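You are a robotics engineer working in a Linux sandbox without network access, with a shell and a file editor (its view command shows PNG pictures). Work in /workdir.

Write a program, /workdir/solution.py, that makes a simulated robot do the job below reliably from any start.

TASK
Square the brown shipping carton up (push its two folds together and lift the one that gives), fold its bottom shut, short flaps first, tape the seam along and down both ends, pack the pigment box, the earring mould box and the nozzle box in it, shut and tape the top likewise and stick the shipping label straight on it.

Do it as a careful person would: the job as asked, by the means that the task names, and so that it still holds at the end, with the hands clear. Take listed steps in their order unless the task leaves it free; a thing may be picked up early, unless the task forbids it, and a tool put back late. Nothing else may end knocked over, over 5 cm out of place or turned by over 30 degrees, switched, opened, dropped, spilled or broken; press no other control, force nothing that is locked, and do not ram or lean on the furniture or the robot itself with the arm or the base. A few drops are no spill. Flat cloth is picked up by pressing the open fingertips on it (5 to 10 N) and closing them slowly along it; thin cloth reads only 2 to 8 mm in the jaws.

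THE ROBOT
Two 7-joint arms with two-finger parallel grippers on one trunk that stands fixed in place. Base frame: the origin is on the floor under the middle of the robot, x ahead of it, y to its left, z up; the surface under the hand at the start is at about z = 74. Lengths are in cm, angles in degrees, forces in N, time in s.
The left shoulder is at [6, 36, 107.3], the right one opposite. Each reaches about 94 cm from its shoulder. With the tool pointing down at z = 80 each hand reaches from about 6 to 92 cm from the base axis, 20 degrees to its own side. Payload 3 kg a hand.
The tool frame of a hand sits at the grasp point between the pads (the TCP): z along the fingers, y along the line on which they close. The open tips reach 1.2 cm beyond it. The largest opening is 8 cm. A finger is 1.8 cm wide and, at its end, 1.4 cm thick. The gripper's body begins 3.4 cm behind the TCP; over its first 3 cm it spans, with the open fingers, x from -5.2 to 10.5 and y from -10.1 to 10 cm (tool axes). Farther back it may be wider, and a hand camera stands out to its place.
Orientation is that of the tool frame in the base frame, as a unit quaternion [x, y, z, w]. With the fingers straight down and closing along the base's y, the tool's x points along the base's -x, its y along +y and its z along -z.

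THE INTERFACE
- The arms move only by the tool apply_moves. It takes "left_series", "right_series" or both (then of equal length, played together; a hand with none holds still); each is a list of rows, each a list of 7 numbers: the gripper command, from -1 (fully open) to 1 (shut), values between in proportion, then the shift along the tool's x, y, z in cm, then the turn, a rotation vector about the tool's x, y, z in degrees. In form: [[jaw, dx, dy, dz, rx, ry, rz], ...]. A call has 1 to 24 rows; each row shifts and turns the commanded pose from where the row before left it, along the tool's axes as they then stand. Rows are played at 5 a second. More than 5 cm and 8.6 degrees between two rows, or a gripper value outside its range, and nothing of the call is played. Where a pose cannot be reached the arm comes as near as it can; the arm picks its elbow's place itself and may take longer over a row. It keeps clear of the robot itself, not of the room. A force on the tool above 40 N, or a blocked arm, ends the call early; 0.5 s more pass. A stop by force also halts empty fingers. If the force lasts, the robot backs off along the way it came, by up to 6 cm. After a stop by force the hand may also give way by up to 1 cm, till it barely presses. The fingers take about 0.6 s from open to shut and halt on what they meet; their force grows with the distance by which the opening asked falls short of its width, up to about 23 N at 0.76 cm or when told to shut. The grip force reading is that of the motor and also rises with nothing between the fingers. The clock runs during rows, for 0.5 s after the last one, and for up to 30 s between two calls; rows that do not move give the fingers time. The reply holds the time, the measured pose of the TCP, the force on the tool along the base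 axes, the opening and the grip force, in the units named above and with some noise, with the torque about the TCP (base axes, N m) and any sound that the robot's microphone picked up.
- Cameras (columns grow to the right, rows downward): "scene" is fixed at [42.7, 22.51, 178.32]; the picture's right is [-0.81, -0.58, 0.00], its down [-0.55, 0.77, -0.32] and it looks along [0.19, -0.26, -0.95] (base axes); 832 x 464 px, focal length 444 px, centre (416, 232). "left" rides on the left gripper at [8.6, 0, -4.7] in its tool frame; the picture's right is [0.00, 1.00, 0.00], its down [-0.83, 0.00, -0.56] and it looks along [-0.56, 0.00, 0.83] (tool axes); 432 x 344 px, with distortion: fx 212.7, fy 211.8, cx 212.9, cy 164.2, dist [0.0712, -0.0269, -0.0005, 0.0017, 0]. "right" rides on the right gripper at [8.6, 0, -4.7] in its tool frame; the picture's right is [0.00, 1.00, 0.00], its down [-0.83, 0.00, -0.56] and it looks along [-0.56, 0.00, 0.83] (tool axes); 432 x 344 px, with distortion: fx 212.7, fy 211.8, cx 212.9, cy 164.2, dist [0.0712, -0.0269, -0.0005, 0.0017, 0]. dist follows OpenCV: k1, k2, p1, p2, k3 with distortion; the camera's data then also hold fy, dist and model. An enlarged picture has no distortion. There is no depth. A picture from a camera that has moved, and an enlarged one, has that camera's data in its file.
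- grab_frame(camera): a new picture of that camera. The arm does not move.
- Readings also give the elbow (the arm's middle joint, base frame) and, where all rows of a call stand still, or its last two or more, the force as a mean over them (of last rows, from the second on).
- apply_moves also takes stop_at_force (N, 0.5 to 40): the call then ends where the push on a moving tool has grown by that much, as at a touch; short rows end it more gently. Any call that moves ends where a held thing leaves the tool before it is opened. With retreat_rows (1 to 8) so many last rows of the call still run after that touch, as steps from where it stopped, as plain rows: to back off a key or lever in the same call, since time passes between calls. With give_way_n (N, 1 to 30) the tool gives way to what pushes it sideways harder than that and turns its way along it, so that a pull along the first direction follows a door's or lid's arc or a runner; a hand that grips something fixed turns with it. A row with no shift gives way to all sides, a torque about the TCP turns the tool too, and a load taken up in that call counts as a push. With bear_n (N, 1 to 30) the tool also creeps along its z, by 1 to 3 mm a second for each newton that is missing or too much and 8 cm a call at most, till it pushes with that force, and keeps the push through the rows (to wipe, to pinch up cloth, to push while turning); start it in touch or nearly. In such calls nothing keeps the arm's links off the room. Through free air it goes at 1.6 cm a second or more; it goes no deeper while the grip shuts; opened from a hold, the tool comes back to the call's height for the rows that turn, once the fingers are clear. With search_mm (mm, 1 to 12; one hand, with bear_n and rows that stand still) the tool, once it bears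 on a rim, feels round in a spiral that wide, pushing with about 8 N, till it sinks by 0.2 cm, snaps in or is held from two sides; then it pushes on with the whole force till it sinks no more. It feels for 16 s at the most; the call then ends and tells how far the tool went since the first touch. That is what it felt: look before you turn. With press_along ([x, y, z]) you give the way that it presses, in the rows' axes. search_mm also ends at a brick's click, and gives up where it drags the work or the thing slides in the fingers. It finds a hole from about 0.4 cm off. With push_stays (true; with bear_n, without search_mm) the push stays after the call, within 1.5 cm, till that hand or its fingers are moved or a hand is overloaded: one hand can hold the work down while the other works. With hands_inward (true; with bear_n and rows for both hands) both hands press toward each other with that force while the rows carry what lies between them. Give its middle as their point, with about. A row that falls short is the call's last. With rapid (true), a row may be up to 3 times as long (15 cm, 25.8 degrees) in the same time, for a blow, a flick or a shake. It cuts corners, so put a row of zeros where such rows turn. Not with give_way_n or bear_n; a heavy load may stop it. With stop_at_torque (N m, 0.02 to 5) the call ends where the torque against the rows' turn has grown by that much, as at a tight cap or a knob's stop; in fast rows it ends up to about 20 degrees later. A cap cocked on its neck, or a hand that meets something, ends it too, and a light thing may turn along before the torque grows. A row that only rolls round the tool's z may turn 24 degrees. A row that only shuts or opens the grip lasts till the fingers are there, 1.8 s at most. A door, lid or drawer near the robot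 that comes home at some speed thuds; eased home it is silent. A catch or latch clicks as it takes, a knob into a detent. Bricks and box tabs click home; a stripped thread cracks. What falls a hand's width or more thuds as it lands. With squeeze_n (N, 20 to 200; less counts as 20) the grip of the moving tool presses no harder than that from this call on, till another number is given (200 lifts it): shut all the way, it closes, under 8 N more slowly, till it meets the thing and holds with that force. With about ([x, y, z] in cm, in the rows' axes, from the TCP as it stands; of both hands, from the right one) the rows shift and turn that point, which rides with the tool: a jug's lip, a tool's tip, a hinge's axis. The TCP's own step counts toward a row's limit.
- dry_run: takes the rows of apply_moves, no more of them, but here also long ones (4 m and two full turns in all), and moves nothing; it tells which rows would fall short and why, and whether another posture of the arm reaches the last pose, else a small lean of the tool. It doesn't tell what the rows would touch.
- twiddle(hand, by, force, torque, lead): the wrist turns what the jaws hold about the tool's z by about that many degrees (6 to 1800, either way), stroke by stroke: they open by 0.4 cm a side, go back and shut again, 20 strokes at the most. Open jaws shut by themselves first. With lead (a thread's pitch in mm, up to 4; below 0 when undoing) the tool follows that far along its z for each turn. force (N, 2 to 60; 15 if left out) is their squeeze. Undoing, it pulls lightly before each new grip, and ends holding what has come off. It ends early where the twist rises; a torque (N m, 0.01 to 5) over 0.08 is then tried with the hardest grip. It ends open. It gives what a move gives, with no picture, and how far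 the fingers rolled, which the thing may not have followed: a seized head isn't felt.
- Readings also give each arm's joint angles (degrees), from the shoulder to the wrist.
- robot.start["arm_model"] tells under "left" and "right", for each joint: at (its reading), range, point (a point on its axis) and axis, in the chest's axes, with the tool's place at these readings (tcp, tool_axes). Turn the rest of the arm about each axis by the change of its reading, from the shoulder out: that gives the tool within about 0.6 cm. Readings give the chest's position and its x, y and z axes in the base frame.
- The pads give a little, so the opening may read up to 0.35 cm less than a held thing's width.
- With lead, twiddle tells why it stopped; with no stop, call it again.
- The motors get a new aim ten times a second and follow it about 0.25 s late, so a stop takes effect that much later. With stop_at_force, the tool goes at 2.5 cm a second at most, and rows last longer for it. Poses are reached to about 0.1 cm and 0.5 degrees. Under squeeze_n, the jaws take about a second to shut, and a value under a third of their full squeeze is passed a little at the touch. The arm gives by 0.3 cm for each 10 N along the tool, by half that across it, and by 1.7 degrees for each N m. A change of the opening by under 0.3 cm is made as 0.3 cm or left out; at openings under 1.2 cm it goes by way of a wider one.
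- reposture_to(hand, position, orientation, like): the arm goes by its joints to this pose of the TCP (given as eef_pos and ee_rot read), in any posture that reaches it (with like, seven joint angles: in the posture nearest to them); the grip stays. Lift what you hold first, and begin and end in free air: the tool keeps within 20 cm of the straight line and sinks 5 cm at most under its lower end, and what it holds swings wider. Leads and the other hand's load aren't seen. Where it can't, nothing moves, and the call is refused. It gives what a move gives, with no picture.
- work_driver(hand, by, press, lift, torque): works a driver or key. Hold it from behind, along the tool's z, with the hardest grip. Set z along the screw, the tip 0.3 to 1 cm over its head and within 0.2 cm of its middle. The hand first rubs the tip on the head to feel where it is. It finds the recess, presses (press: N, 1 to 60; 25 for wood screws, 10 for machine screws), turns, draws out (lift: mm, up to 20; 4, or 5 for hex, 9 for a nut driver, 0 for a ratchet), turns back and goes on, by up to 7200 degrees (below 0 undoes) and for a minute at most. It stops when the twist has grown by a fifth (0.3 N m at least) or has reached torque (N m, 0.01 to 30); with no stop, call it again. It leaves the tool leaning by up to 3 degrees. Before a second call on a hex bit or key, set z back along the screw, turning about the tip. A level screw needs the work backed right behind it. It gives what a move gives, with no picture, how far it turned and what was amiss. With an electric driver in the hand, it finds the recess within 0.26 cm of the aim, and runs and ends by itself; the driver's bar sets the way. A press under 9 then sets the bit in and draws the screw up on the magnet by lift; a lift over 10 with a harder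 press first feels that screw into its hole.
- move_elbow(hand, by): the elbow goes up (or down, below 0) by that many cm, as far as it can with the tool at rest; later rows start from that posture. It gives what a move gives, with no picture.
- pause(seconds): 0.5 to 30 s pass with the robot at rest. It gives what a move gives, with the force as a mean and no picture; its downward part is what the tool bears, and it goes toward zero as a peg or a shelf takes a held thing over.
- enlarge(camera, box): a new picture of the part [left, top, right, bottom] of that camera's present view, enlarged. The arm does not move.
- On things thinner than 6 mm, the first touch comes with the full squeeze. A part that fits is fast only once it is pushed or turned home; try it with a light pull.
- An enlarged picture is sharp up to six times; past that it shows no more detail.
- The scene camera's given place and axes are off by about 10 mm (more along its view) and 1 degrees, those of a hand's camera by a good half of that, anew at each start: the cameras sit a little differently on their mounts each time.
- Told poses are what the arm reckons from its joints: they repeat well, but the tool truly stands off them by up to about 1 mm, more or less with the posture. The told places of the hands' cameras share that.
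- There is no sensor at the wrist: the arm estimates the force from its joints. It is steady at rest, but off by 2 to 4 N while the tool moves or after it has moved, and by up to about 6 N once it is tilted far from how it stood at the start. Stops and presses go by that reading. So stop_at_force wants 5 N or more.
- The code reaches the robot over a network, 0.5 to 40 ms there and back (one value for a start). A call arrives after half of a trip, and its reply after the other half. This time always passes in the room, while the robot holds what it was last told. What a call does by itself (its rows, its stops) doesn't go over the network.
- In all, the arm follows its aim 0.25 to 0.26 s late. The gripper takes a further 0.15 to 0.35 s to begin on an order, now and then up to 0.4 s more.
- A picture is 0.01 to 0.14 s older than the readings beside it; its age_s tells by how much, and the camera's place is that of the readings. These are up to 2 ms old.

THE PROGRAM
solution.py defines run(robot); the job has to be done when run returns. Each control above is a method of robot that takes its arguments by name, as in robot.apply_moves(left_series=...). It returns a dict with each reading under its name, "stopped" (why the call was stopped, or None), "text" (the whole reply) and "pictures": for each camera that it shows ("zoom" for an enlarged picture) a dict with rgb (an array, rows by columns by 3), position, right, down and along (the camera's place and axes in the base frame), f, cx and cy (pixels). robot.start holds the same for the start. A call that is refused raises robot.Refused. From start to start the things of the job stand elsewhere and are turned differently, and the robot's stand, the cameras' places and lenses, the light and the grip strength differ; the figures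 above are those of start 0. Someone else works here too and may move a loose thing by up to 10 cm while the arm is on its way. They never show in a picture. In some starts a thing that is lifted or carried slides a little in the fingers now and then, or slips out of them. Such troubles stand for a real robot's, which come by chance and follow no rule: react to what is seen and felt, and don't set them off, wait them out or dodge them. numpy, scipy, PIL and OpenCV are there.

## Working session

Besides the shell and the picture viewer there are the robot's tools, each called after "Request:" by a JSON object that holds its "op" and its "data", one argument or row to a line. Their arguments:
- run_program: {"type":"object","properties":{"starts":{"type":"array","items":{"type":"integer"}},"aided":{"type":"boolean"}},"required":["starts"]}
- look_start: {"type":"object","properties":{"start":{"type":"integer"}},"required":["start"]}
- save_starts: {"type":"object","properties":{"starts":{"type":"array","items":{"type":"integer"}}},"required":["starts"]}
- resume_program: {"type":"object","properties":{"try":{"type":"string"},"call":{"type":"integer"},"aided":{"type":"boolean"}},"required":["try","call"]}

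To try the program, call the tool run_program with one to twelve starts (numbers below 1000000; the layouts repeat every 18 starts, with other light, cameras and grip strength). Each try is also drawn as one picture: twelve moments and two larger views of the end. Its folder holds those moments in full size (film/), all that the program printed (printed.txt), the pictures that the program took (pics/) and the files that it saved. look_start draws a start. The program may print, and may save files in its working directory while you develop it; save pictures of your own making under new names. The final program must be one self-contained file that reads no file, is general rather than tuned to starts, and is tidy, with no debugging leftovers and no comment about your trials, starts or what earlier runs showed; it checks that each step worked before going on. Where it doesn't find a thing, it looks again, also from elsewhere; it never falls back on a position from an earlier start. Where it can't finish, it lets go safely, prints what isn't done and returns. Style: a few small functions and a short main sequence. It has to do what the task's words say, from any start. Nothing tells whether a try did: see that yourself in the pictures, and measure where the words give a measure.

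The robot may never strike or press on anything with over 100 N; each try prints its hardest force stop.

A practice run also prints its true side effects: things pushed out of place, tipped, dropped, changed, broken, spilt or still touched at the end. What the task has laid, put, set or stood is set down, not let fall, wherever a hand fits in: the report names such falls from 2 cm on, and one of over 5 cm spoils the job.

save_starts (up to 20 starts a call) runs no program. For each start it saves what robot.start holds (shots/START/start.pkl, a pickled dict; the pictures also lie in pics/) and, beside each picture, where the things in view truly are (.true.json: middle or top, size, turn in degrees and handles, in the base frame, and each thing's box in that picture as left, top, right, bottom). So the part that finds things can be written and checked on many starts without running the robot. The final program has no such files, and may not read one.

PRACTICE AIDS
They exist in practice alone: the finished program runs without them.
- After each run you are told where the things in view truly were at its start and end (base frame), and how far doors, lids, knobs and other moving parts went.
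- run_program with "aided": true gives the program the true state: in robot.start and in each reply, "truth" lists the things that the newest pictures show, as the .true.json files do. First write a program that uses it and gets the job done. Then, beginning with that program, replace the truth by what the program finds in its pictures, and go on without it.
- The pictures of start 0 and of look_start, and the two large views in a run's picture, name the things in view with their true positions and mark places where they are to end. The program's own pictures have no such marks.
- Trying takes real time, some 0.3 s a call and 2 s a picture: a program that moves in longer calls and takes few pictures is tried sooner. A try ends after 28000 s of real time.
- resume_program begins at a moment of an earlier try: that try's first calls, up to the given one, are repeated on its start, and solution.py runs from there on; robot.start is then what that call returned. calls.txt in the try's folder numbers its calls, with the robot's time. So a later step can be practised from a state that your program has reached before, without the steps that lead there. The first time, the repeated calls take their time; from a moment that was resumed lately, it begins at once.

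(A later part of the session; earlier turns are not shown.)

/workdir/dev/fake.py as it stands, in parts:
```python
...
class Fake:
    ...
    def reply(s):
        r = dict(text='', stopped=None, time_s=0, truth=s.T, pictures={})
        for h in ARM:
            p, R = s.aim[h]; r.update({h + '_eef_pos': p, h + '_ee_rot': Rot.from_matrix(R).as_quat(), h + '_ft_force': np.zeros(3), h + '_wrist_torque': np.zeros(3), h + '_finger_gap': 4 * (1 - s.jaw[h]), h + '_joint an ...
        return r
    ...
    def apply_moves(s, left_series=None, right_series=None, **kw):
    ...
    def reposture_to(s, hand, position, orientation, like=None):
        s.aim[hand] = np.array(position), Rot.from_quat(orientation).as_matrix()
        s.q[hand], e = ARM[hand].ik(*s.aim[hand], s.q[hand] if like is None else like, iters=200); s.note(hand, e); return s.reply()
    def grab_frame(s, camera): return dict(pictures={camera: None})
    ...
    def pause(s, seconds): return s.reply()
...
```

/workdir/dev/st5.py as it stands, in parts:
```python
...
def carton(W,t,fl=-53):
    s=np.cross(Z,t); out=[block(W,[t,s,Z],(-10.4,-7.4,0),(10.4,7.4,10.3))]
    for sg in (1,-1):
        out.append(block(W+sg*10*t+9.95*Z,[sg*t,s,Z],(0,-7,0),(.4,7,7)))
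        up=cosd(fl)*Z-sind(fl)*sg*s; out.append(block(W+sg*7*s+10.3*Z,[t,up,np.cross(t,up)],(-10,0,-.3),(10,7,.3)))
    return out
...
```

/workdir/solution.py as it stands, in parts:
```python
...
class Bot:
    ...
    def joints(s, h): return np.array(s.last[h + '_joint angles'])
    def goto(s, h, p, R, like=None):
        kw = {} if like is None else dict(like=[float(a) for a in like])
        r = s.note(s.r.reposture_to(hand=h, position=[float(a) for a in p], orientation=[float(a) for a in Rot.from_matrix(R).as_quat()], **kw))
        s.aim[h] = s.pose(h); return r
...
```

```bash
cd /workdir; ls runs/053*/ ; grep -rh "fold_short2(b" runs/053*/*.py dev/*.py 2>/dev/null | cut -c1-250; cat dev/e20.py | head -20 | cut -c1-250
```

```text
calls.txt
film
film.png
pics
printed.txt
solution.py
def fold_short2(b, hinge, inward, R):
        fold_short2(b, W + 9.95 * Z + sg * 10 * t, -sg * t, frame(-Z, x=s)); b.move(right=([45, -45, 110], DOWN))
def fold_short2(b, hinge, inward, R):
def run(robot):
    b = Bot(robot); T = b.truth; b.jaw['left'] = -.8; b.jaw['right'] = 1
    W, t, s = carton_true(b, -1); t, s = -t, -s; top = W + 10.7 * Z
    held = (np.array([-17.42, -3.28, 5.43]), gun_frame(17.6)); g, a = np.array([63.5, 21.0, 76.9]), heading(4)
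    def G(dt, dz, psi): return gun_pose(held, top + dt * t + dz * Z, t, psi)
    def log(tag):
        p, Q = b.pose('right'); w = p + Q @ held[0] - top; F = b.force('right')
        print(tag, 'roller t,s,z', np.array([w @ t, w @ s, w[2]]), 'F', np.array([F @ t, F @ s, F[2]]), 'FL', b.force('left')); return w @ t
    def bear(d, n): return dict(bear_n=n, press_along=[float(x) for x in b.aim['right'][1].T @ d])
    b.move(right=G(-12.2, -4.3, 10), step=.5, hold=2); log('near')
    b.move(right=G(-12.2, -4.3, 10), hold=10, **bear(t, 5)); log('bear')
    b.move(right=G(-12.2, -.3, 10), step=.3, hold=2, **bear(t, 5)); d = log('up'); sync(b)
    b.move(right=[G(d, -.3, 10)], hold=3); log('same')
    b.move(right=[G(-10.2 - .7 * cosd(a), .8 * sind(a) - .2, 10) for a in (30, 60, 90)] + [G(-6, .6, 10)], step=.5, hold=3); log('rim')
    Q = lean_in(s, 38)
    def side(ds, h): return top + ds * s + h * Z - Q @ [.9, 0, 1.2], Q, -.3
    p, R = b.aim['left']; b.move(left=[(p + 2 * Z, R), (p + 6 * Z + 8 * s + 3 * t, R), side(14, 6), side(5.8, 3)]); b.aim['left'] = b.pose('left'); b.move(left=side(5.8, -1.2), step=.7, hold=2); b.show('side', ['left'])
    b.move(right=[G(-3, .6, 10), G(3, .6, 15), G(9.5, .6, 25)], step=1, hold=3); log('top')
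    b.move(right=[G(10.2 + 1.2 * sind(a), .9 * cosd(a) - .3, 25 + a * .28) for a in (0, 30, 60, 90)], step=.5, deg=3, hold=3); log('rim')
    for z in (-3, -7): b.move(right=G(11.4, z, 50), step=.3, hold=3, **bear(-t, 4)); log(z)
```

```bash
mkdir -p /workdir/src; cd /workdir/src; cat > 10_geometry.py <<'E'
"""Squares up, folds, tapes, packs and labels a shipping carton with two arms.

Lengths are in cm and angles in degrees. The scene camera tells roughly where things are; the
hand cameras, calibrated on the flat carton, measure them by fitting models to their outlines.
"""
import itertools
import re
from collections import namedtuple

import cv2
import numpy as np
from scipy.spatial import cKDTree
from scipy.spatial.transform import Rotation

X, Y, Z = np.eye(3)
TABLE = 74.0
HANDS = ('left', 'right')
SHOULDER = {'left': np.array([6, 36, 107.3]), 'right': np.array([6, -36, 107.3])}
CAMERA = np.array([8.6, 0, -4.7])       # in the tool frame, as are the next two
TIP = np.array([0, 0, 1.2])
TIP_EDGE = np.array([-0.9, 0, 1.2])
SAFE = TABLE + 33                       # hands travel at this height

LONG, SHORT, FLAP, CARD = 20.0, 14.0, 7.1, 0.36
HALF_WALL = 5.05                        # of a long wall; the short ones are one card lower at each end

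Pose = namedtuple('Pose', 'at axes gap')


class Trouble(Exception):
    """A step did not go as planned."""


def require(condition, complaint):
    if not condition:
        raise Trouble(complaint)


# ---------------------------------------------------------------------------------- geometry

def sin(angle):
    return np.sin(np.radians(angle))


def cos(angle):
    return np.cos(np.radians(angle))


def unit(vector):
    return vector / max(np.linalg.norm(vector), 1e-9)


def heading(angle):
    return np.array([cos(angle), sin(angle), 0])


def bearing(vector):
    return np.degrees(np.arctan2(vector[1], vector[0]))


def turned(vector):
    """The rotation matrix of a rotation vector."""
    return Rotation.from_rotvec(vector, degrees=True).as_matrix()


def turn_of(matrix):
    return Rotation.from_matrix(matrix).as_rotvec(degrees=True)


def frame(z, x):
    z = unit(z)
    x = unit(x - z * (x @ z))
    return np.column_stack([x, np.cross(z, x), z])


def leaning(side, angle=0):
    """Tool axes pointing down, with the camera on the given side and the wrist leaning that way."""
    return frame(-cos(angle) * Z - sin(angle) * side, side)


def touching(point, axes, gap, tip=TIP):
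    return Pose(point - axes @ tip, axes, gap)


def shifted(pose, by):
    return pose._replace(at=pose.at + by)


def block(low, high, origin=np.zeros(3), axes=np.eye(3)):
    return origin + np.array(list(itertools.product(*zip(low, high)))) @ np.array(axes)


def disc(x, y, radius, low, high):
    return np.array([[x, y, z] + radius * heading(a) for z in (low, high) for a in range(0, 360, 15)])


def arm_spheres(hand, pose):
    """Centres and radii of spheres round the hand and forearm, and the wrist's distance from the shoulder."""
    parts = [(0, side * (pose.gap / 2 + 0.7), z, 1.0) for side in (1, -1) for z in (0.3, -1, -2.3)]
    parts += [(0, y, z, 2.5) for y in (-7.8, -4, 0, 4, 7.8) for z in (-5.8, -8.5)]
    parts += [(9, 0, -6.9, 2.5), (5, 0, -9, 2), (-4, 0, -6.4, 2.2)] + [(0, 0, z, 5.2) for z in (-14, -19, -24)]
    parts = np.array(parts)
    wrist = pose.at - 20.7 * pose.axes[:, 2]
    wrist = wrist + 8.8 * frame(pose.axes[:, 2], SHOULDER[hand] - wrist)[:, 0]
    stretch = np.linalg.norm(SHOULDER[hand] - wrist)
    up, _, back = frame(SHOULDER[hand] - wrist, Z).T
    bend = np.arccos(min(1, (stretch ** 2 + 39.3 ** 2 - 32.7 ** 2) / (2 * 39.3 * stretch)))
    forearm = wrist + np.outer([0, 7, 14, 21, 28], np.cos(bend) * back + np.sin(bend) * up)
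    return np.vstack([pose.at + parts[:, :3] @ pose.axes.T, forearm]), np.r_[parts[:, 3], [6] * 5], stretch


def point_cloud(things):
    return cKDTree([a + part * (b - a) for thing in things for solid in thing.solids()
                    for a, b in itertools.combinations(solid[::max(1, len(solid) // 16)], 2)
                    for part in np.linspace(0, 1, 13)])


def margin(poses, cloud):
    """The least room that these poses (hand: list) leave to the cloud and to the limit of the arm's reach."""
    least = np.inf
    for hand in poses:
        for pose in poses[hand]:
            centres, radii, stretch = arm_spheres(hand, pose)
            least = min(least, 71.2 - stretch, np.min(cloud.query(centres)[0] - radii))
    return least

E
cat > 20_motion.py <<'E'

# ------------------------------------------------------------------------------------ motion

def blend(hand, first, last):
    """Tool axes as a function of the part of the way, never twisting through the wrist's dead zone."""
    if max(first[2, 2], last[2, 2]) > -0.6:
        return lambda part: first @ turned(part * turn_of(first.T @ last))

    def attitude(axes):
        lean = unit(np.cross(-Z, axes[:, 2])) * np.degrees(np.arccos(min(1, -axes[2, 2])))
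        least = -95 if hand == 'left' else 72
        return lean + Z * ((bearing(turned(-lean) @ axes[:, 0]) - least) % 360 + least)

    def axes_at(part, start=attitude(first), end=attitude(last)):
        now = start + part * (end - start)
        return turned(now * [1, 1, 0]) @ leaning(heading(now[2]))
    return axes_at


class Arms:
    """Moves the hands through poses in the base frame and keeps the latest readings."""

    def __init__(self, robot):
        self.robot, self.readings, self.sounds = robot, robot.start, []
        self.aim = {hand: self.pose(hand) for hand in HANDS}

    def pose(self, hand):
        axes = Rotation.from_quat(self.readings[hand + '_ee_rot']).as_matrix()
        return Pose(np.array(self.readings[hand + '_eef_pos']), axes, self.readings[hand + '_finger_gap'])

    def force(self, hand):
        return np.array(self.readings[hand + '_ft_force'])

    def settle(self, *hands):
        """Take the measured pose as the one from which the next rows count."""
        for hand in hands:
            self.aim[hand] = self.pose(hand)._replace(gap=self.aim[hand].gap)

    def note(self, reply):
        self.readings = reply
        for line in re.findall('heard: (.*)', reply['text']):
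            self.sounds += re.findall(r'\w+', line)

    def wait(self, seconds):
        self.note(self.robot.pause(seconds=seconds))

    def move(self, step=4.0, hold=0, left=None, right=None, **options):
        """Lead the hands in step through their poses; tells whether a touch (stop_at_force) ended it."""
        ways = {hand: [self.aim[hand]] + ([way] if isinstance(way, Pose) else list(way))
                for hand, way in zip(HANDS, (left, right)) if way is not None}
        paths = {hand: [] for hand in ways}
        for i in range(1, max(map(len, ways.values()))):
            legs = {hand: (way[min(i - 1, len(way) - 1)], way[min(i, len(way) - 1)]) for hand, way in ways.items()}
            axes = {hand: blend(hand, a.axes, b.axes) for hand, (a, b) in legs.items()}
            swing = max(np.linalg.norm(turn_of(at(part).T @ at(part + 0.1)))
                        for at in axes.values() for part in (0, 0.45, 0.9)) * 10
            length = max(np.linalg.norm(b.at - a.at) for a, b in legs.values())
            count = max(1, int(np.ceil(max(length / step, swing / 7.5) - 1e-6)))
            for hand, (a, b) in legs.items():
                paths[hand] += [Pose(a.at + part * (b.at - a.at), axes[hand](part), b.gap)
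                                for part in np.arange(1, count + 1) / count]
        paths = {hand: path + path[-1:] * hold for hand, path in paths.items()}
        return any(self.play({hand: path[i:i + 24] for hand, path in paths.items()}, options)
                   for i in range(0, max(map(len, paths.values())), 24))

    def play(self, paths, options):
        series = {}
        for hand, path in paths.items():
            series[hand + '_series'] = [
                [float(np.clip(1 - b.gap / 4, -1, 1)), *map(float, a.axes.T @ (b.at - a.at)),
                 *map(float, turn_of(a.axes.T @ b.axes))] for a, b in zip([self.aim[hand]] + path, path)]
        self.note(self.robot.apply_moves(**series, **options))
        self.aim.update({hand: path[-1] for hand, path in paths.items()})
        stopped = self.readings['stopped']
        short = [hand for hand in paths if hand + ' hand out of reach' in self.readings['text']]
        misses = [np.linalg.norm(self.pose(hand).at - self.aim[hand].at) for hand in short]
        self.settle(*(paths if stopped else short))
        require(max(misses, default=0) < 1, 'a hand could not get where it had to')
        require(not stopped or 'stop_at_force' in options, f'a move was stopped: {stopped}')
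        return bool(stopped)

    def grip(self, hand, gap, **options):
        self.move(**{hand: self.aim[hand]._replace(gap=gap)}, hold=4, **options)
        return self.pose(hand).gap

    def rise(self, *hands):
        low = {hand: shifted(self.aim[hand], Z * (SAFE - self.aim[hand].at[2]))
               for hand in hands if self.aim[hand].at[2] < SAFE - 3}
        if low:
            self.move(**low)

    def travel(self, **goals):
        """Go up, across and down to these poses."""
        self.rise(*goals)
        self.move(hold=1, **{hand: [shifted(pose, Z * max(0, SAFE - pose.at[2])), pose] for hand, pose in goals.items()})
        self.settle(*goals)

    def reposture(self, hand, pose):
        """Go to a pose in free air and arrive there with the elbow up."""
        try:
            self.note(self.robot.reposture_to(hand=hand, position=pose.at.tolist(), like=[0, 0, 0, 130, 0, 50, -45],
                                              orientation=Rotation.from_matrix(pose.axes).as_quat().tolist()))
            self.settle(hand)
        except self.robot.Refused:
            self.travel(**{hand: pose._replace(gap=self.aim[hand].gap)})


def both(pairs):
    """A list of (left, right) poses as the arguments of Arms.move."""
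    return dict(zip(HANDS, map(list, zip(*pairs))))


def viewpoint(target, side, distance, slope):
    """The pose from which a hand's camera looks down at the target from that side."""
    return touching(target + distance * (cos(slope) * side + sin(slope) * Z), leaning(side, 56 - slope), 8, CAMERA)

E
cat > 30_vision.py <<'E'

# ------------------------------------------------------------------------------------ vision

HUES = {'card': (31, 14, 0.24), 'yellow': (52, 10, 0.45), 'teal': (185, 28, 0.3),   # hue, its range, least saturation
        'red': (4, 14, 0.42), 'warm': (16, 26, 0.5)}


class View:
    """A picture without distortion or colour cast, its camera, and the part that the robot hides."""

    def __init__(self, picture, error, spheres):
        self.raw = np.array(picture['position']), np.column_stack([picture[key] for key in ('right', 'down', 'along')])
        self.focal = np.array([picture['f'], picture.get('fy', picture['f'])])
        self.middle = np.array([picture['cx'], picture['cy']])
        self.error, self.tints = error, {}
        lens = np.array([[self.focal[0], 0, self.middle[0]], [0, self.focal[1], self.middle[1]], [0, 0, 1]])
        image = np.dstack([picture['rgb'] / 255, np.ones(picture['rgb'].shape[:2])]).astype(np.float32)
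        image = cv2.undistort(image, lens, np.array(picture.get('dist', np.zeros(5)), float))
        rgb, self.known = image[..., :3], image[..., 3] > 0.99
        rows, columns = np.indices(self.known.shape)
        rays = np.dstack([(columns - self.middle[0]) / self.focal[0], (rows - self.middle[1]) / self.focal[1], rows * 0 + 1])
        rays /= np.linalg.norm(rays, axis=2, keepdims=True)
        for centre, radius in zip(self.local(spheres[0]), spheres[1] + 0.4):
            if np.linalg.norm(centre) > radius + 3:
                self.known &= rays @ centre < np.sqrt(centre @ centre - radius ** 2)
        grey = rgb[self.known & (rgb.min(2) > 0.8 * rgb.max(2)) & (rgb.min(2) > 0.25) & (rgb.max(2) < 0.98)]
        white = np.median(grey, 0) if len(grey) > 500 else np.full(3, 0.6)
        self.rgb = (rgb / white).astype(np.float32)

    def eye(self, error=None):
        """The camera's place and axes, given the error of its mount (a shift and a turn)."""
        error = self.error if error is None else error
        return self.raw[0] + self.raw[1] @ error[:3], self.raw[1] @ turned(error[3:])

    def local(self, points, error=None):
        place, axes = self.eye(error)
        return (points - place) @ axes

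    def project(self, points, error=None):
        local = self.local(points, error)
        return local[..., :2] / np.maximum(local[..., 2:], 1) * self.focal + self.middle

    def sample(self, colour, pixels):
        """How far each of these pixels has the colour (0 to 1), or NaN where that can't be seen."""
        if colour not in self.tints:
            hue, saturation, value = np.moveaxis(cv2.cvtColor(self.rgb, cv2.COLOR_RGB2HSV), 2, 0)
            if colour in HUES:
                middle, span, least = HUES[colour]
                tint = np.clip((saturation * value / (value + 0.05) - least) / 0.16 + 0.5, 0, 1)
                tint *= np.clip((span - abs((hue - middle + 180) % 360 - 180)) / 5, 0, 1)
            else:
                tint = np.clip((value - 0.55) / 0.4, 0, 1) * (saturation < 0.25)
                tint = tint if colour == 'white' else np.clip((0.65 - value) / 0.2, 0, 1)
            self.tints[colour] = np.where(self.known, tint, np.nan).astype(np.float32)
        return cv2.remap(self.tints[colour], pixels.astype(np.float32), None, cv2.INTER_LINEAR,
                         borderMode=cv2.BORDER_CONSTANT, borderValue=np.nan)


class Thing:
    """A model made of convex parts. Its place is x, y and yaw, followed by the angles of its joints."""

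    def __init__(self, name, colour, parts, joints=()):
        self.name, self.colour, self.parts = name, colour, parts
        self.place = np.array([0, 0, 0, *joints], float)

    @property
    def at(self):
        return np.array([*self.place[:2], TABLE])

    @property
    def axes(self):
        return turned(self.place[2] * Z).T

    def solids(self, place=None):
        x, y, yaw, *joints = self.place if place is None else place
        axes = turned(yaw * Z).T
        return [part @ axes + [x, y, TABLE] for part in self.parts(*joints)]


def outline(shapes):
    """Points on the outline of a union of convex shapes, as weights of their corners, and the normals there."""
    corners, hulls, weights, normals, first = np.vstack(shapes), [], [], [], 0
    for shape in shapes:
        hull = first + cv2.convexHull(shape.astype(np.float32), returnPoints=False)[:, 0]
        first += len(shape)
        sides = corners[np.roll(hull, -1)] - corners[hull]
        outward = np.array([unit(side[::-1] * [1, -1]) for side in sides])
        hulls.append((outward, np.sum(outward * corners[hull], 1)))
        for a, b, side, normal in zip(hull, np.roll(hull, -1), sides, outward):
            count = min(int(np.linalg.norm(side) / 4 + 0.5), 60)
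            parts = np.zeros((count, len(corners)))
            parts[:, b] = (np.arange(count) + 0.5) / max(count, 1)
            parts[:, a] = 1 - parts[:, b]
            weights.append(parts)
            normals.append(np.tile(normal, (count, 1)))
    weights, normals = np.vstack(weights), np.vstack(normals)
    beyond = [weights @ corners + away * normals for away in (0.5, 3)]
    free = np.all([np.max(points @ outward.T - limits, 1) > 0 for outward, limits in hulls for points in beyond], 0)
    return weights[free], normals[free]


def edge_offsets(view, colour, points, normals, reach):
    """How far along each normal the colour ends (NaN where it doesn't), and which points can be seen at all."""
    steps = np.arange(-reach - 2, reach + 3)
    profile = view.sample(colour, points[:, None] + steps[:, None] * normals[:, None])
    drop = np.nan_to_num(profile[:, :-4] + profile[:, 1:-3] - profile[:, 3:-1] - profile[:, 4:]) / 2
    best = np.argmax(np.where(drop > 0.5, drop - 0.4 * abs(steps[2:-2]) / reach, -1), 1)
    around = np.take_along_axis(profile, best[:, None] + np.arange(5), 1)
    level = (around - around[:, 4:]) / np.maximum(around[:, :1] - around[:, 4:], 0.3)
    offsets = steps[best] + np.clip(level, 0, 1).sum(1) - 0.5
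    found = np.take_along_axis(drop, best[:, None], 1)[:, 0] > 0.5
    return np.where(found, offsets, np.nan), np.isfinite(profile[:, reach:reach + 5]).all(1)


def fit(views, colour, shapes, start, spread):
    """Adjust parameters until shapes(parameters, view) has the outline seen; gives them and the part that fits."""
    values, spread = np.array(start, float), np.array(spread, float)
    for reach in (18, 14, 10, 7, 4, 3, 3):
        slopes, misses = [np.zeros((0, len(values)))], [np.zeros(0)]
        for view in views:
            drawn = shapes(values, view)
            corners, (weights, normals) = np.vstack(drawn), outline(drawn)
            if len(weights):
                offsets, visible = edge_offsets(view, colour, weights @ corners, normals, reach)
                moves = [np.vstack(shapes(values + nudge, view)) - corners for nudge in np.diag(spread / 100)]
                slopes.append(100 * np.transpose([np.sum(weights @ move * normals, 1) for move in moves])[visible])
                misses.append(offsets[visible])
        slopes, misses = np.vstack(slopes), np.concatenate(misses)
        quality = np.sum(abs(misses) < 1.5) / max(len(misses), 25)
        slopes, misses = slopes[np.isfinite(misses)], misses[np.isfinite(misses)]
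        change = np.zeros(len(values))
        for scale in np.geomspace(reach, max(0.8, reach / 5), 6):
            weighted = slopes.T / (1 + ((misses - slopes @ change) / scale) ** 2) ** 2
            change = np.linalg.solve(weighted @ slopes + 4 * np.eye(len(values)),
                                     weighted @ misses - 4 * (values - start) / spread)
        values = values + change * spread
    return values, quality


def search(thing, views, guess, within, turns):
    """The place near the guess where the thing's outline best frames its colour, and how well (0 to 1)."""
    cell, level = 0.5, np.mean(np.vstack(thing.solids())[:, 2])
    half = int((within + 30) / cell)
    steps = cell * np.stack(np.meshgrid(*[np.arange(-half, half + 1)] * 2), -1)
    plane = np.dstack([steps + guess[:2], np.full(steps.shape[:2], level)])
    seen = [np.nan_to_num(view.sample(thing.colour, view.project(plane)), nan=0.2) for view in views]
    best, best_score = guess, 0
    for turn in turns:
        place, scores = guess + turn * np.eye(len(guess))[2], 0
        for view, image in zip(views, seen):
            eye, inside = view.eye()[0], np.zeros((141, 141), np.uint8)
            for solid in thing.solids(place):
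                shadow = eye + (solid - eye) * (eye[2] - level) / np.maximum(eye[2] - solid[:, 2:], 1)
                cv2.fillConvexPoly(inside, cv2.convexHull(np.int32((shadow[:, :2] - guess[:2]) / cell + 70.5)), 1)
            ring = cv2.dilate(inside, np.ones((9, 9))) - inside
            scores += cv2.filter2D(image, -1, inside / inside.sum() - ring / max(ring.sum(), 1)) / len(views)
        scores[np.linalg.norm(steps, axis=2) > within] = 0
        if scores.max() > best_score:
            best, best_score = place, scores.max()
            best[:2] += steps[np.unravel_index(scores.argmax(), scores.shape)]
    return best, best_score


def locate(thing, views, within=13, turns=range(-42, 43, 7)):
    """Measure the thing's place anew, near where it was or should be; tells whether it was found."""
    def shapes(place, view):
        return [view.project(solid) for solid in thing.solids(place)]
    guess = search(thing, views, thing.place, within, turns)[0]
    guess = search(thing, views, guess, 4, (-4, 0, 4))[0]
    spread = [3, 3, 10] + [15] * (len(guess) - 3)
    place, quality = max((fit(views, thing.colour, shapes, start, spread) for start in (thing.place, guess)),
                         key=lambda result: result[1])
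    if quality > 0.5:
        thing.place = place
    return quality > 0.5


def mount_errors(carton, views):
    """The errors of both hand cameras' mounts, from views (hand: list) of the flat carton."""
    def shapes(values, view):
        error = values[3:9] if view in views['left'] else values[9:]
        return [view.project(solid, error) for solid in carton.solids([*values[:3], *carton.place[3:]])]
    values, quality = fit(views['left'] + views['right'], 'card', shapes, np.r_[carton.place[:3], np.zeros(12)],
                          [3, 3, 5] + [1] * 12)
    require(quality > 0.75, 'the views of the flat carton disagree')
    return {'left': values[3:9], 'right': values[9:]}


# -------------------------------------------------------------------------------- the things

def tube(skew, flaps, other_end):
    """The carton's panels about its middle. Flaps (right, far, left, near) stand at 0 and are shut at 90."""
    ends = np.array([[-1, -1], [1, -1], [1, 1], [-1, 1]]) @ np.array([LONG / 2 * X, SHORT / 2 * heading(skew)])
    panels = []
    for start, end, flap, half in zip(ends, np.roll(ends, -1, 0), flaps, [HALF_WALL, HALF_WALL - CARD] * 2):
        width, along = np.linalg.norm(end - start), unit(end - start)
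        out = np.cross(along, Z)
        panels.append(block((0, 0, -half), (width, CARD, half), start, (along, out, Z)))
        for up, angle in ((Z, flap), (-Z, other_end)):
            axes = along, cos(angle) * up - sin(angle) * out, sin(angle) * up + cos(angle) * out
            panels.append(block((0.3, 0, -CARD / 2), (width - 0.3, FLAP, CARD / 2), start + CARD / 2 * out + half * up, axes))
    return panels


def lying_carton(skew):
    """About the middle of the wall that it lies on, with x toward the fold that lifts."""
    middle = [SHORT / 2 * cos(skew), 0, CARD + SHORT / 2 * sin(skew)]
    return [panel @ np.array([X, Z, -Y]) + middle for panel in tube(skew, [0] * 4, 0)]


def carton_on_flaps(skew, *flaps):
    return [panel + (HALF_WALL + 7.05) * Z for panel in tube(skew, flaps, 0)]


def carton_on_bottom(skew, *flaps):
    return [panel + (HALF_WALL + CARD / 2) * Z for panel in tube(skew, flaps, 90)]


def tape_gun():
    """Handle and roll of the gun, lying on its side with its nose along x."""
    return [block((-15.3, -2.85, 1.5), (-1, -0.85, 4.3)), disc(3.4, 0.75, 5.5, 0.5, 5.3)]


def cuboid(length, width, top, bottom=0):
    return lambda: [block((-length / 2, -width / 2, bottom), (length / 2, width / 2, top))]

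E
cat > mk.sh <<'E'
#!/bin/bash
# mk.sh [extra dev files]: builds ../solution.py
cd /workdir/src; cat [0-9]*.py > ../solution.py; for f in "$@"; do cat ../dev/$f >> ../solution.py; done; python3 -m py_compile ../solution.py && wc -l ../solution.py
E
chmod +x mk.sh; cat > ../dev/v1.py <<'E'

import pickle
def run(robot):
    arms = Arms(robot); out = []
    def snap(cam):
        r = robot.grab_frame(camera=cam); out.append((cam, r['pictures'][cam], {h: tuple(arms.pose(h)) for h in HANDS}, r['truth'])); return r
    park = {h: Pose(np.array([32, 52 * sg, 108.]), leaning(-X), 8) for h, sg in zip(HANDS, (1, -1))}
    arms.move(**park); T = {t['name']: t for t in snap('scene')['truth']}
    c = T['brown shipping carton']; F = np.array(c['centre']) + 7 * heading(c['yaw']); F[2] = TABLE
    for h in HANDS:
        b = bearing(SHOULDER[h] - F); far = np.linalg.norm((SHOULDER[h] - F)[:2])
        for d, dist, slope in ((-60, 38, 56), (0, 30, 62), (60, 38, 50)):
            p = viewpoint(F, heading(b + d), dist, slope)
            print(h, d, round(arm_spheres(h, p)[2], 1), end='; ')
            try: arms.move(**{h: p}, hold=2)
            except Trouble: print(arms.readings['text'][-300:])
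            snap(h)
        arms.move(**{h: park[h]})
    pickle.dump(out, open('views.pkl', 'wb'))
E
./mk.sh v1.py
```

```text
487 ../solution.py
```

Request:
{"op": "run_program", "data": {
  "starts": [19,24,33,43],
  "aided": true
}}

```text
start 19: the program ran to its end; ended at 29 s after 16 calls; force stops 0; side effects: none; picture: runs/065_start19/film.png
truly, at the start (base frame, cm): brown shipping carton middle [35.9, -17.2, 74.2], turned -73.0 degrees; pigment box middle [60.6, -15.8, 75.7], turned -90.0 degrees; brown shipping carton inside top [31.6, -18.5, 81.3], turned -73.0 degrees; earring mould box middle [62.2, -27.9, 75.5], turned -140.0 degrees; nozzle box middle [56.8, -7.1, 75.4], turned -175.0 degrees; shipping label middle [39.1, 32.7, 81.5], turned -78.0 degrees; brown shipping carton back top flap middle [48.3, -27.9, 75.1], turned to 0.0 degrees (shut 90.0, open 0.0); red tape gun middle [44.2, 11.6, 76.9], turned -4.0 degrees; brown shipping carton back wall middle [40.1, -30.5, 75.1], turned to 178.0 degrees (shut 90.0, open 0.0); brown shipping carton back bottom flap middle [31.8, -33.1, 75.1], turned to 0.0 degrees (shut 90.0, open 0.0); brown shipping carton front top flap middle [44.1, -14.6, 74.2], turned to 0.0 degrees (shut 90.0, open 0.0); brown shipping carton left top flap middle [42.8, -11.8, 74.8], turned to 0.0 degrees (shut 90.0, open 0.0); brown shipping carton left wall middle [35.0, -14.3, 74.8], turned to 2.0 degrees (shut 90.0, open 0.0); brown shipping carton front bottom flap middle [27.6, -19.8, 74.2], turned to 0.0 degrees (shut 90.0, open 0.0); brown shipping carton left bottom flap middle [27.1, -16.8, 74.8], turned to 0.0 degrees (shut 90.0, open 0.0); label feeder middle [42.6, 33.5, 77.7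], turned -78.0 degrees
truly, at the end (base frame, cm): pigment box middle [60.6, -15.8, 75.7], turned -90.0 degrees; brown shipping carton inside top [31.6, -18.5, 81.3], turned -73.0 degrees; earring mould box middle [62.2, -27.9, 75.5], turned -140.0 degrees; nozzle box middle [56.8, -7.1, 75.4], turned -175.0 degrees; shipping label middle [39.1, 32.7, 81.5], turned -78.0 degrees; label feeder middle [42.6, 33.5, 77.7], turned -78.0 degrees; brown shipping carton back bottom flap middle [31.8, -33.1, 75.1], turned to 0.0 degrees (shut 90.0, open 0.0); brown shipping carton back wall middle [40.1, -30.5, 75.1], turned to 178.0 degrees (shut 90.0, open 0.0); brown shipping carton back top flap middle [48.3, -27.9, 75.1], turned to 0.0 degrees (shut 90.0, open 0.0)
truly, parts that move: brown shipping carton back top flap turns from 90 (shut) to 0 (open) degrees: 0 at the start, 0 to 0 on the way, 0 at the end; brown shipping carton back wall turns from 90 (shut) to 0 (open) degrees: 178 at the start, 178 to 178 on the way, 178 at the end; brown shipping carton back bottom flap turns from 90 (shut) to 0 (open) degrees: 0 at the start, 0 to 0 on the way, 0 at the end; brown shipping carton front top flap turns from 90 (shut) to 0 (open) degrees: 0 at the start, 0 to 0 on the way, 0 at the end; brown shipping carton left top flap turns from 90 (shut) to 0 (open) degrees: 0 at the start, 0 to 0 on the way, 0 at the end; brown shipping carton left wall turns from 90 (shut) to 0 (open) degrees: 2 at the start, 2 to 2 on the way, 2 at the end; brown shipping carton front bottom flap turns from 90 (shut) to 0 (open) degrees: 0 at the start, 0 to 0 on the way, 0 at the end; brown shipping carton left bottom flap turns from 90 (shut) to 0 (open) degrees: 0 at the start, 0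 to 0 on the way, 0 at the end
left -60 55.6; left 0 56.0; left 60 53.7; right -60 25.4; right 0 23.4; right 60 24.3;

start 24: the program ran to its end; ended at 29 s after 16 calls; force stops 0; side effects: none; picture: runs/065_start24/film.png
truly, at the start (base frame, cm): brown shipping carton middle [67.1, -24.5, 74.2], turned -100.0 degrees; pigment box middle [92.9, -16.8, 75.7], turned 113.0 degrees; brown shipping carton inside top [62.7, -23.7, 81.3], turned -100.0 degrees; earring mould box middle [82.7, -47.7, 75.5], turned 158.0 degrees; nozzle box middle [89.2, -30.9, 75.4], turned 94.0 degrees; shipping label middle [73.4, 26.5, 81.5], turned -77.0 degrees; red tape gun middle [79.6, 5.0, 76.9], turned 4.0 degrees; brown shipping carton back bottom flap middle [56.2, -36.8, 75.1], turned to 0.0 degrees (shut 90.0, open 0.0); label feeder middle [76.8, 27.3, 77.7], turned -77.0 degrees; brown shipping carton front bottom flap middle [58.6, -23.0, 74.2], turned to 0.0 degrees (shut 90.0, open 0.0); brown shipping carton back wall middle [64.7, -38.3, 75.1], turned to 178.0 degrees (shut 90.0, open 0.0); brown shipping carton left bottom flap middle [59.5, -20.1, 74.8], turned to 0.0 degrees (shut 90.0, open 0.0); brown shipping carton left wall middle [67.6, -21.5, 74.8], turned to 2.0 degrees (shut 90.0, open 0.0)
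truly, at the end (base frame, cm): pigment box middle [92.9, -16.8, 75.7], turned 113.0 degrees; brown shipping carton inside top [62.7, -23.7, 81.3], turned -100.0 degrees; earring mould box middle [82.7, -47.7, 75.5], turned 158.0 degrees; nozzle box middle [89.2, -30.9, 75.4], turned 94.0 degrees; shipping label middle [73.4, 26.5, 81.5], turned -77.0 degrees; brown shipping carton right bottom flap middle [56.1, -39.9, 74.4], turned to -0.0 degrees (shut 90.0, open 0.0); brown shipping carton back bottom flap middle [56.2, -36.8, 75.1], turned to 0.0 degrees (shut 90.0, open 0.0)
truly, parts that move: brown shipping carton back bottom flap turns from 90 (shut) to 0 (open) degrees: 0 at the start, 0 to 0 on the way, 0 at the end; brown shipping carton front bottom flap turns from 90 (shut) to 0 (open) degrees: 0 at the start, 0 to 0 on the way, 0 at the end; brown shipping carton back wall turns from 90 (shut) to 0 (open) degrees: 178 at the start, 178 to 178 on the way, 178 at the end; brown shipping carton left bottom flap turns from 90 (shut) to 0 (open) degrees: 0 at the start, 0 to 0 on the way, 0 at the end; brown shipping carton left wall turns from 90 (shut) to 0 (open) degrees: 2 at the start, 2 to 2 on the way, 2 at the end; brown shipping carton left top flap turns from 90 (shut) to 0 (open) degrees: 0 at the start, 0 to 0 on the way, 0 at the end; brown shipping carton front top flap turns from 90 (shut) to 0 (open) degrees: 0 at the start, 0 to 0 on the way, 0 at the end; brown shipping carton back top flap turns from 90 (shut) to 0 (open) degrees: 0 at the start, 0 to 0 on the way, 0 at the end
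left -60 77.1; ht_gripper_force: 0.0
right_joint angles: [-14.7, -47.6, -15.1, 157.4, -11.8, 69.6, -20.8]
right_elbow: [-11.89, -33.49, 134.51]
left joints allow a turn about the tool's z of: [150.0, -180.0]
chest position: [0.02, -0.0, 107.31]
chest axes: [[1.0, 0.0, -0.0001], [0.0, 1.0, 0.0], [0.0001, 0.0, 1.0]]
left 0 78.1; 8.0
right_gripper_force: 0.2
right_joint angles: [-14.7, -47.6, -15.1, 157.4, -11.8, 69.6, -20.8]
right_elbow: [-11.89, -33.49, 134.51]
left joints allow a turn about the tool's z of: [150.0, -180.0]
chest position: [0.01, -0.0, 107.31]
chest axes: [[1.0, 0.0, 0.0], [0.0, 1.0, 0.0], [0.0, 0.0, 1.0]]
left 60 75.0; 8.0
right_gripper_force: 0.0
right_joint angles: [-14.7, -47.6, -15.1, 157.4, -11.8, 69.6, -20.8]
right_elbow: [-11.89, -33.49, 134.51]
left joints allow a turn about the tool's z of: [210.0, -120.0]
chest position: [0.01, -0.0, 107.31]
chest axes: [[1.0, 0.0, 0.0], [0.0, 1.0, 0.0], [0.0, 0.0, 1.0]]
right -60 48.2; right 0 48.3; right 60 46.4;

start 33: the program ran to its end; ended at 28 s after 16 calls; force stops 0; side effects: none; picture: runs/065_start33/film.png
truly, at the start (base frame, cm): brown shipping carton middle [53.9, -3.2, 74.2], turned -112.0 degrees; pigment box middle [74.2, -8.1, 75.7], turned 24.0 degrees; brown shipping carton inside top [49.8, -1.5, 81.3], turned -112.0 degrees; earring mould box middle [69.7, -23.7, 75.5], turned -65.0 degrees; nozzle box middle [74.6, 4.0, 75.4], turned -57.0 degrees; shipping label middle [51.4, 38.5, 81.5], turned -87.0 degrees; brown shipping carton back top flap middle [56.7, -19.4, 75.1], turned to 0.0 degrees (shut 90.0, open 0.0); red tape gun middle [65.0, 18.4, 76.9], turned -4.0 degrees; brown shipping carton left bottom flap middle [47.4, 2.7, 74.8],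 turned to 0.0 degrees (shut 90.0, open 0.0); label feeder middle [55.0, 38.7, 77.7], turned -87.0 degrees; brown shipping carton back wall middle [48.7, -16.2, 75.1], turned to 178.0 degrees (shut 90.0, open 0.0); brown shipping carton left wall middle [55.0, -0.4, 74.8], turned to 2.0 degrees (shut 90.0, open 0.0); brown shipping carton front bottom flap middle [45.9, 0.0, 74.2], turned to 0.0 degrees (shut 90.0, open 0.0); brown shipping carton front top flap middle [61.9, -6.4, 74.2], turned to 0.0 degrees (shut 90.0, open 0.0); brown shipping carton left top flap middle [62.7, -3.4, 74.8], turned to 0.0 degrees (shut 90.0, open 0.0); brown shipping carton back bottom flap middle [40.7, -12.9, 75.1], turned to 0.0 degrees (shut 90.0, open 0.0)
truly, at the end (base frame, cm): pigment box middle [74.2, -8.1, 75.7], turned 24.0 degrees; brown shipping carton inside top [49.8, -1.5, 81.3], turned -112.0 degrees; earring mould box middle [69.7, -23.7, 75.5], turned -65.0 degrees; nozzle box middle [74.6, 4.0, 75.4], turned -57.0 degrees; shipping label middle [51.4, 38.5, 81.5], turned -87.0 degrees; label feeder middle [55.0, 38.7, 77.7], turned -87.0 degrees
truly, parts that move: brown shipping carton back top flap turns from 90 (shut) to 0 (open) degrees: 0 at the start, 0 to 0 on the way, 0 at the end; brown shipping carton left bottom flap turns from 90 (shut) to 0 (open) degrees: 0 at the start, 0 to 0 on the way, 0 at the end; brown shipping carton back wall turns from 90 (shut) to 0 (open) degrees: 178 at the start, 178 to 178 on the way, 178 at the end; brown shipping carton left wall turns from 90 (shut) to 0 (open) degrees: 2 at the start, 2 to 2 on the way, 2 at the end; brown shipping carton front bottom flap turns from 90 (shut) to 0 (open) degrees: 0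 at the start, 0 to 0 on the way, 0 at the end; brown shipping carton front top flap turns from 90 (shut) to 0 (open) degrees: 0 at the start, 0 to 0 on the way, 0 at the end; brown shipping carton left top flap turns from 90 (shut) to 0 (open) degrees: 0 at the start, 0 to 0 on the way, 0 at the end; brown shipping carton back bottom flap turns from 90 (shut) to 0 (open) degrees: 0 at the start, 0 to 0 on the way, 0 at the end
left -60 52.2; left 0 52.5; left 60 50.3; right -60 41.1; right 0 40.8; right 60 39.4;

start 43: the program ran to its end; ended at 28 s after 16 calls; force stops 0; side effects: none; picture: runs/065_start43/film.png
truly, at the start (base frame, cm): brown shipping carton middle [57.5, -6.6, 74.2], turned -101.0 degrees; pigment box middle [75.8, -23.2, 75.7], turned -108.0 degrees; brown shipping carton inside top [53.1, -5.8, 81.3], turned -101.0 degrees; earring mould box middle [78.5, 4.5, 75.5], turned 92.0 degrees; nozzle box middle [71.0, 7.0, 75.4], turned 94.0 degrees; shipping label middle [53.4, 37.3, 81.5], turned -53.0 degrees; red tape gun middle [60.4, 18.7, 76.9], turned 1.0 degrees; label feeder middle [56.2, 39.5, 77.7], turned -53.0 degrees; brown shipping carton back top flap middle [63.3, -22.0, 75.1], turned to 0.0 degrees (shut 90.0, open 0.0); brown shipping carton back wall middle [54.8, -20.4, 75.1], turned to 178.0 degrees (shut 90.0, open 0.0); brown shipping carton left bottom flap middle [50.0, -2.1, 74.8], turned to 0.0 degrees (shut 90.0, open 0.0); brown shipping carton left wall middle [58.1, -3.7, 74.8], turned to 2.0 degrees (shut 90.0, open 0.0); brown shipping carton back bottom flap middle [46.4, -18.7, 75.1], turned to 0.0 degrees (shut 90.0, open 0.0); brown shipping carton left top flap middle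 [66.2, -5.3, 74.8], turned to 0.0 degrees (shut 90.0, open 0.0); brown shipping carton front bottom flap middle [49.0, -5.0, 74.2], turned to 0.0 degrees (shut 90.0, open 0.0); brown shipping carton front top flap middle [66.0, -8.3, 74.2], turned to 0.0 degrees (shut 90.0, open 0.0)
truly, at the end (base frame, cm): pigment box middle [75.8, -23.2, 75.7], turned -108.0 degrees; brown shipping carton inside top [53.1, -5.8, 81.3], turned -101.0 degrees; earring mould box middle [78.5, 4.5, 75.5], turned 92.0 degrees; nozzle box middle [71.0, 7.0, 75.4], turned 94.0 degrees; shipping label middle [53.4, 37.3, 81.5], turned -53.0 degrees; label feeder middle [56.2, 39.5, 77.7], turned -53.0 degrees
truly, parts that move: brown shipping carton back top flap turns from 90 (shut) to 0 (open) degrees: 0 at the start, 0 to 0 on the way, 0 at the end; brown shipping carton back wall turns from 90 (shut) to 0 (open) degrees: 178 at the start, 178 to 178 on the way, 178 at the end; brown shipping carton left bottom flap turns from 90 (shut) to 0 (open) degrees: 0 at the start, 0 to 0 on the way, 0 at the end; brown shipping carton left wall turns from 90 (shut) to 0 (open) degrees: 2 at the start, 2 to 2 on the way, 2 at the end; brown shipping carton back bottom flap turns from 90 (shut) to 0 (open) degrees: 0 at the start, 0 to 0 on the way, 0 at the end; brown shipping carton left top flap turns from 90 (shut) to 0 (open) degrees: 0 at the start, 0 to 0 on the way, 0 at the end; brown shipping carton front bottom flap turns from 90 (shut) to 0 (open) degrees: 0 at the start, 0 to 0 on the way, 0 at the end; brown shipping carton front top flap turns from 90 (shut) to 0 (open) degrees: 0 at the start, 0 to 0 on the way, 0 at the end
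left -60 58.0; left 0 58.6; left 60 56.1; right -60 43.5; right 0 43.4; right 60 41.7;
```

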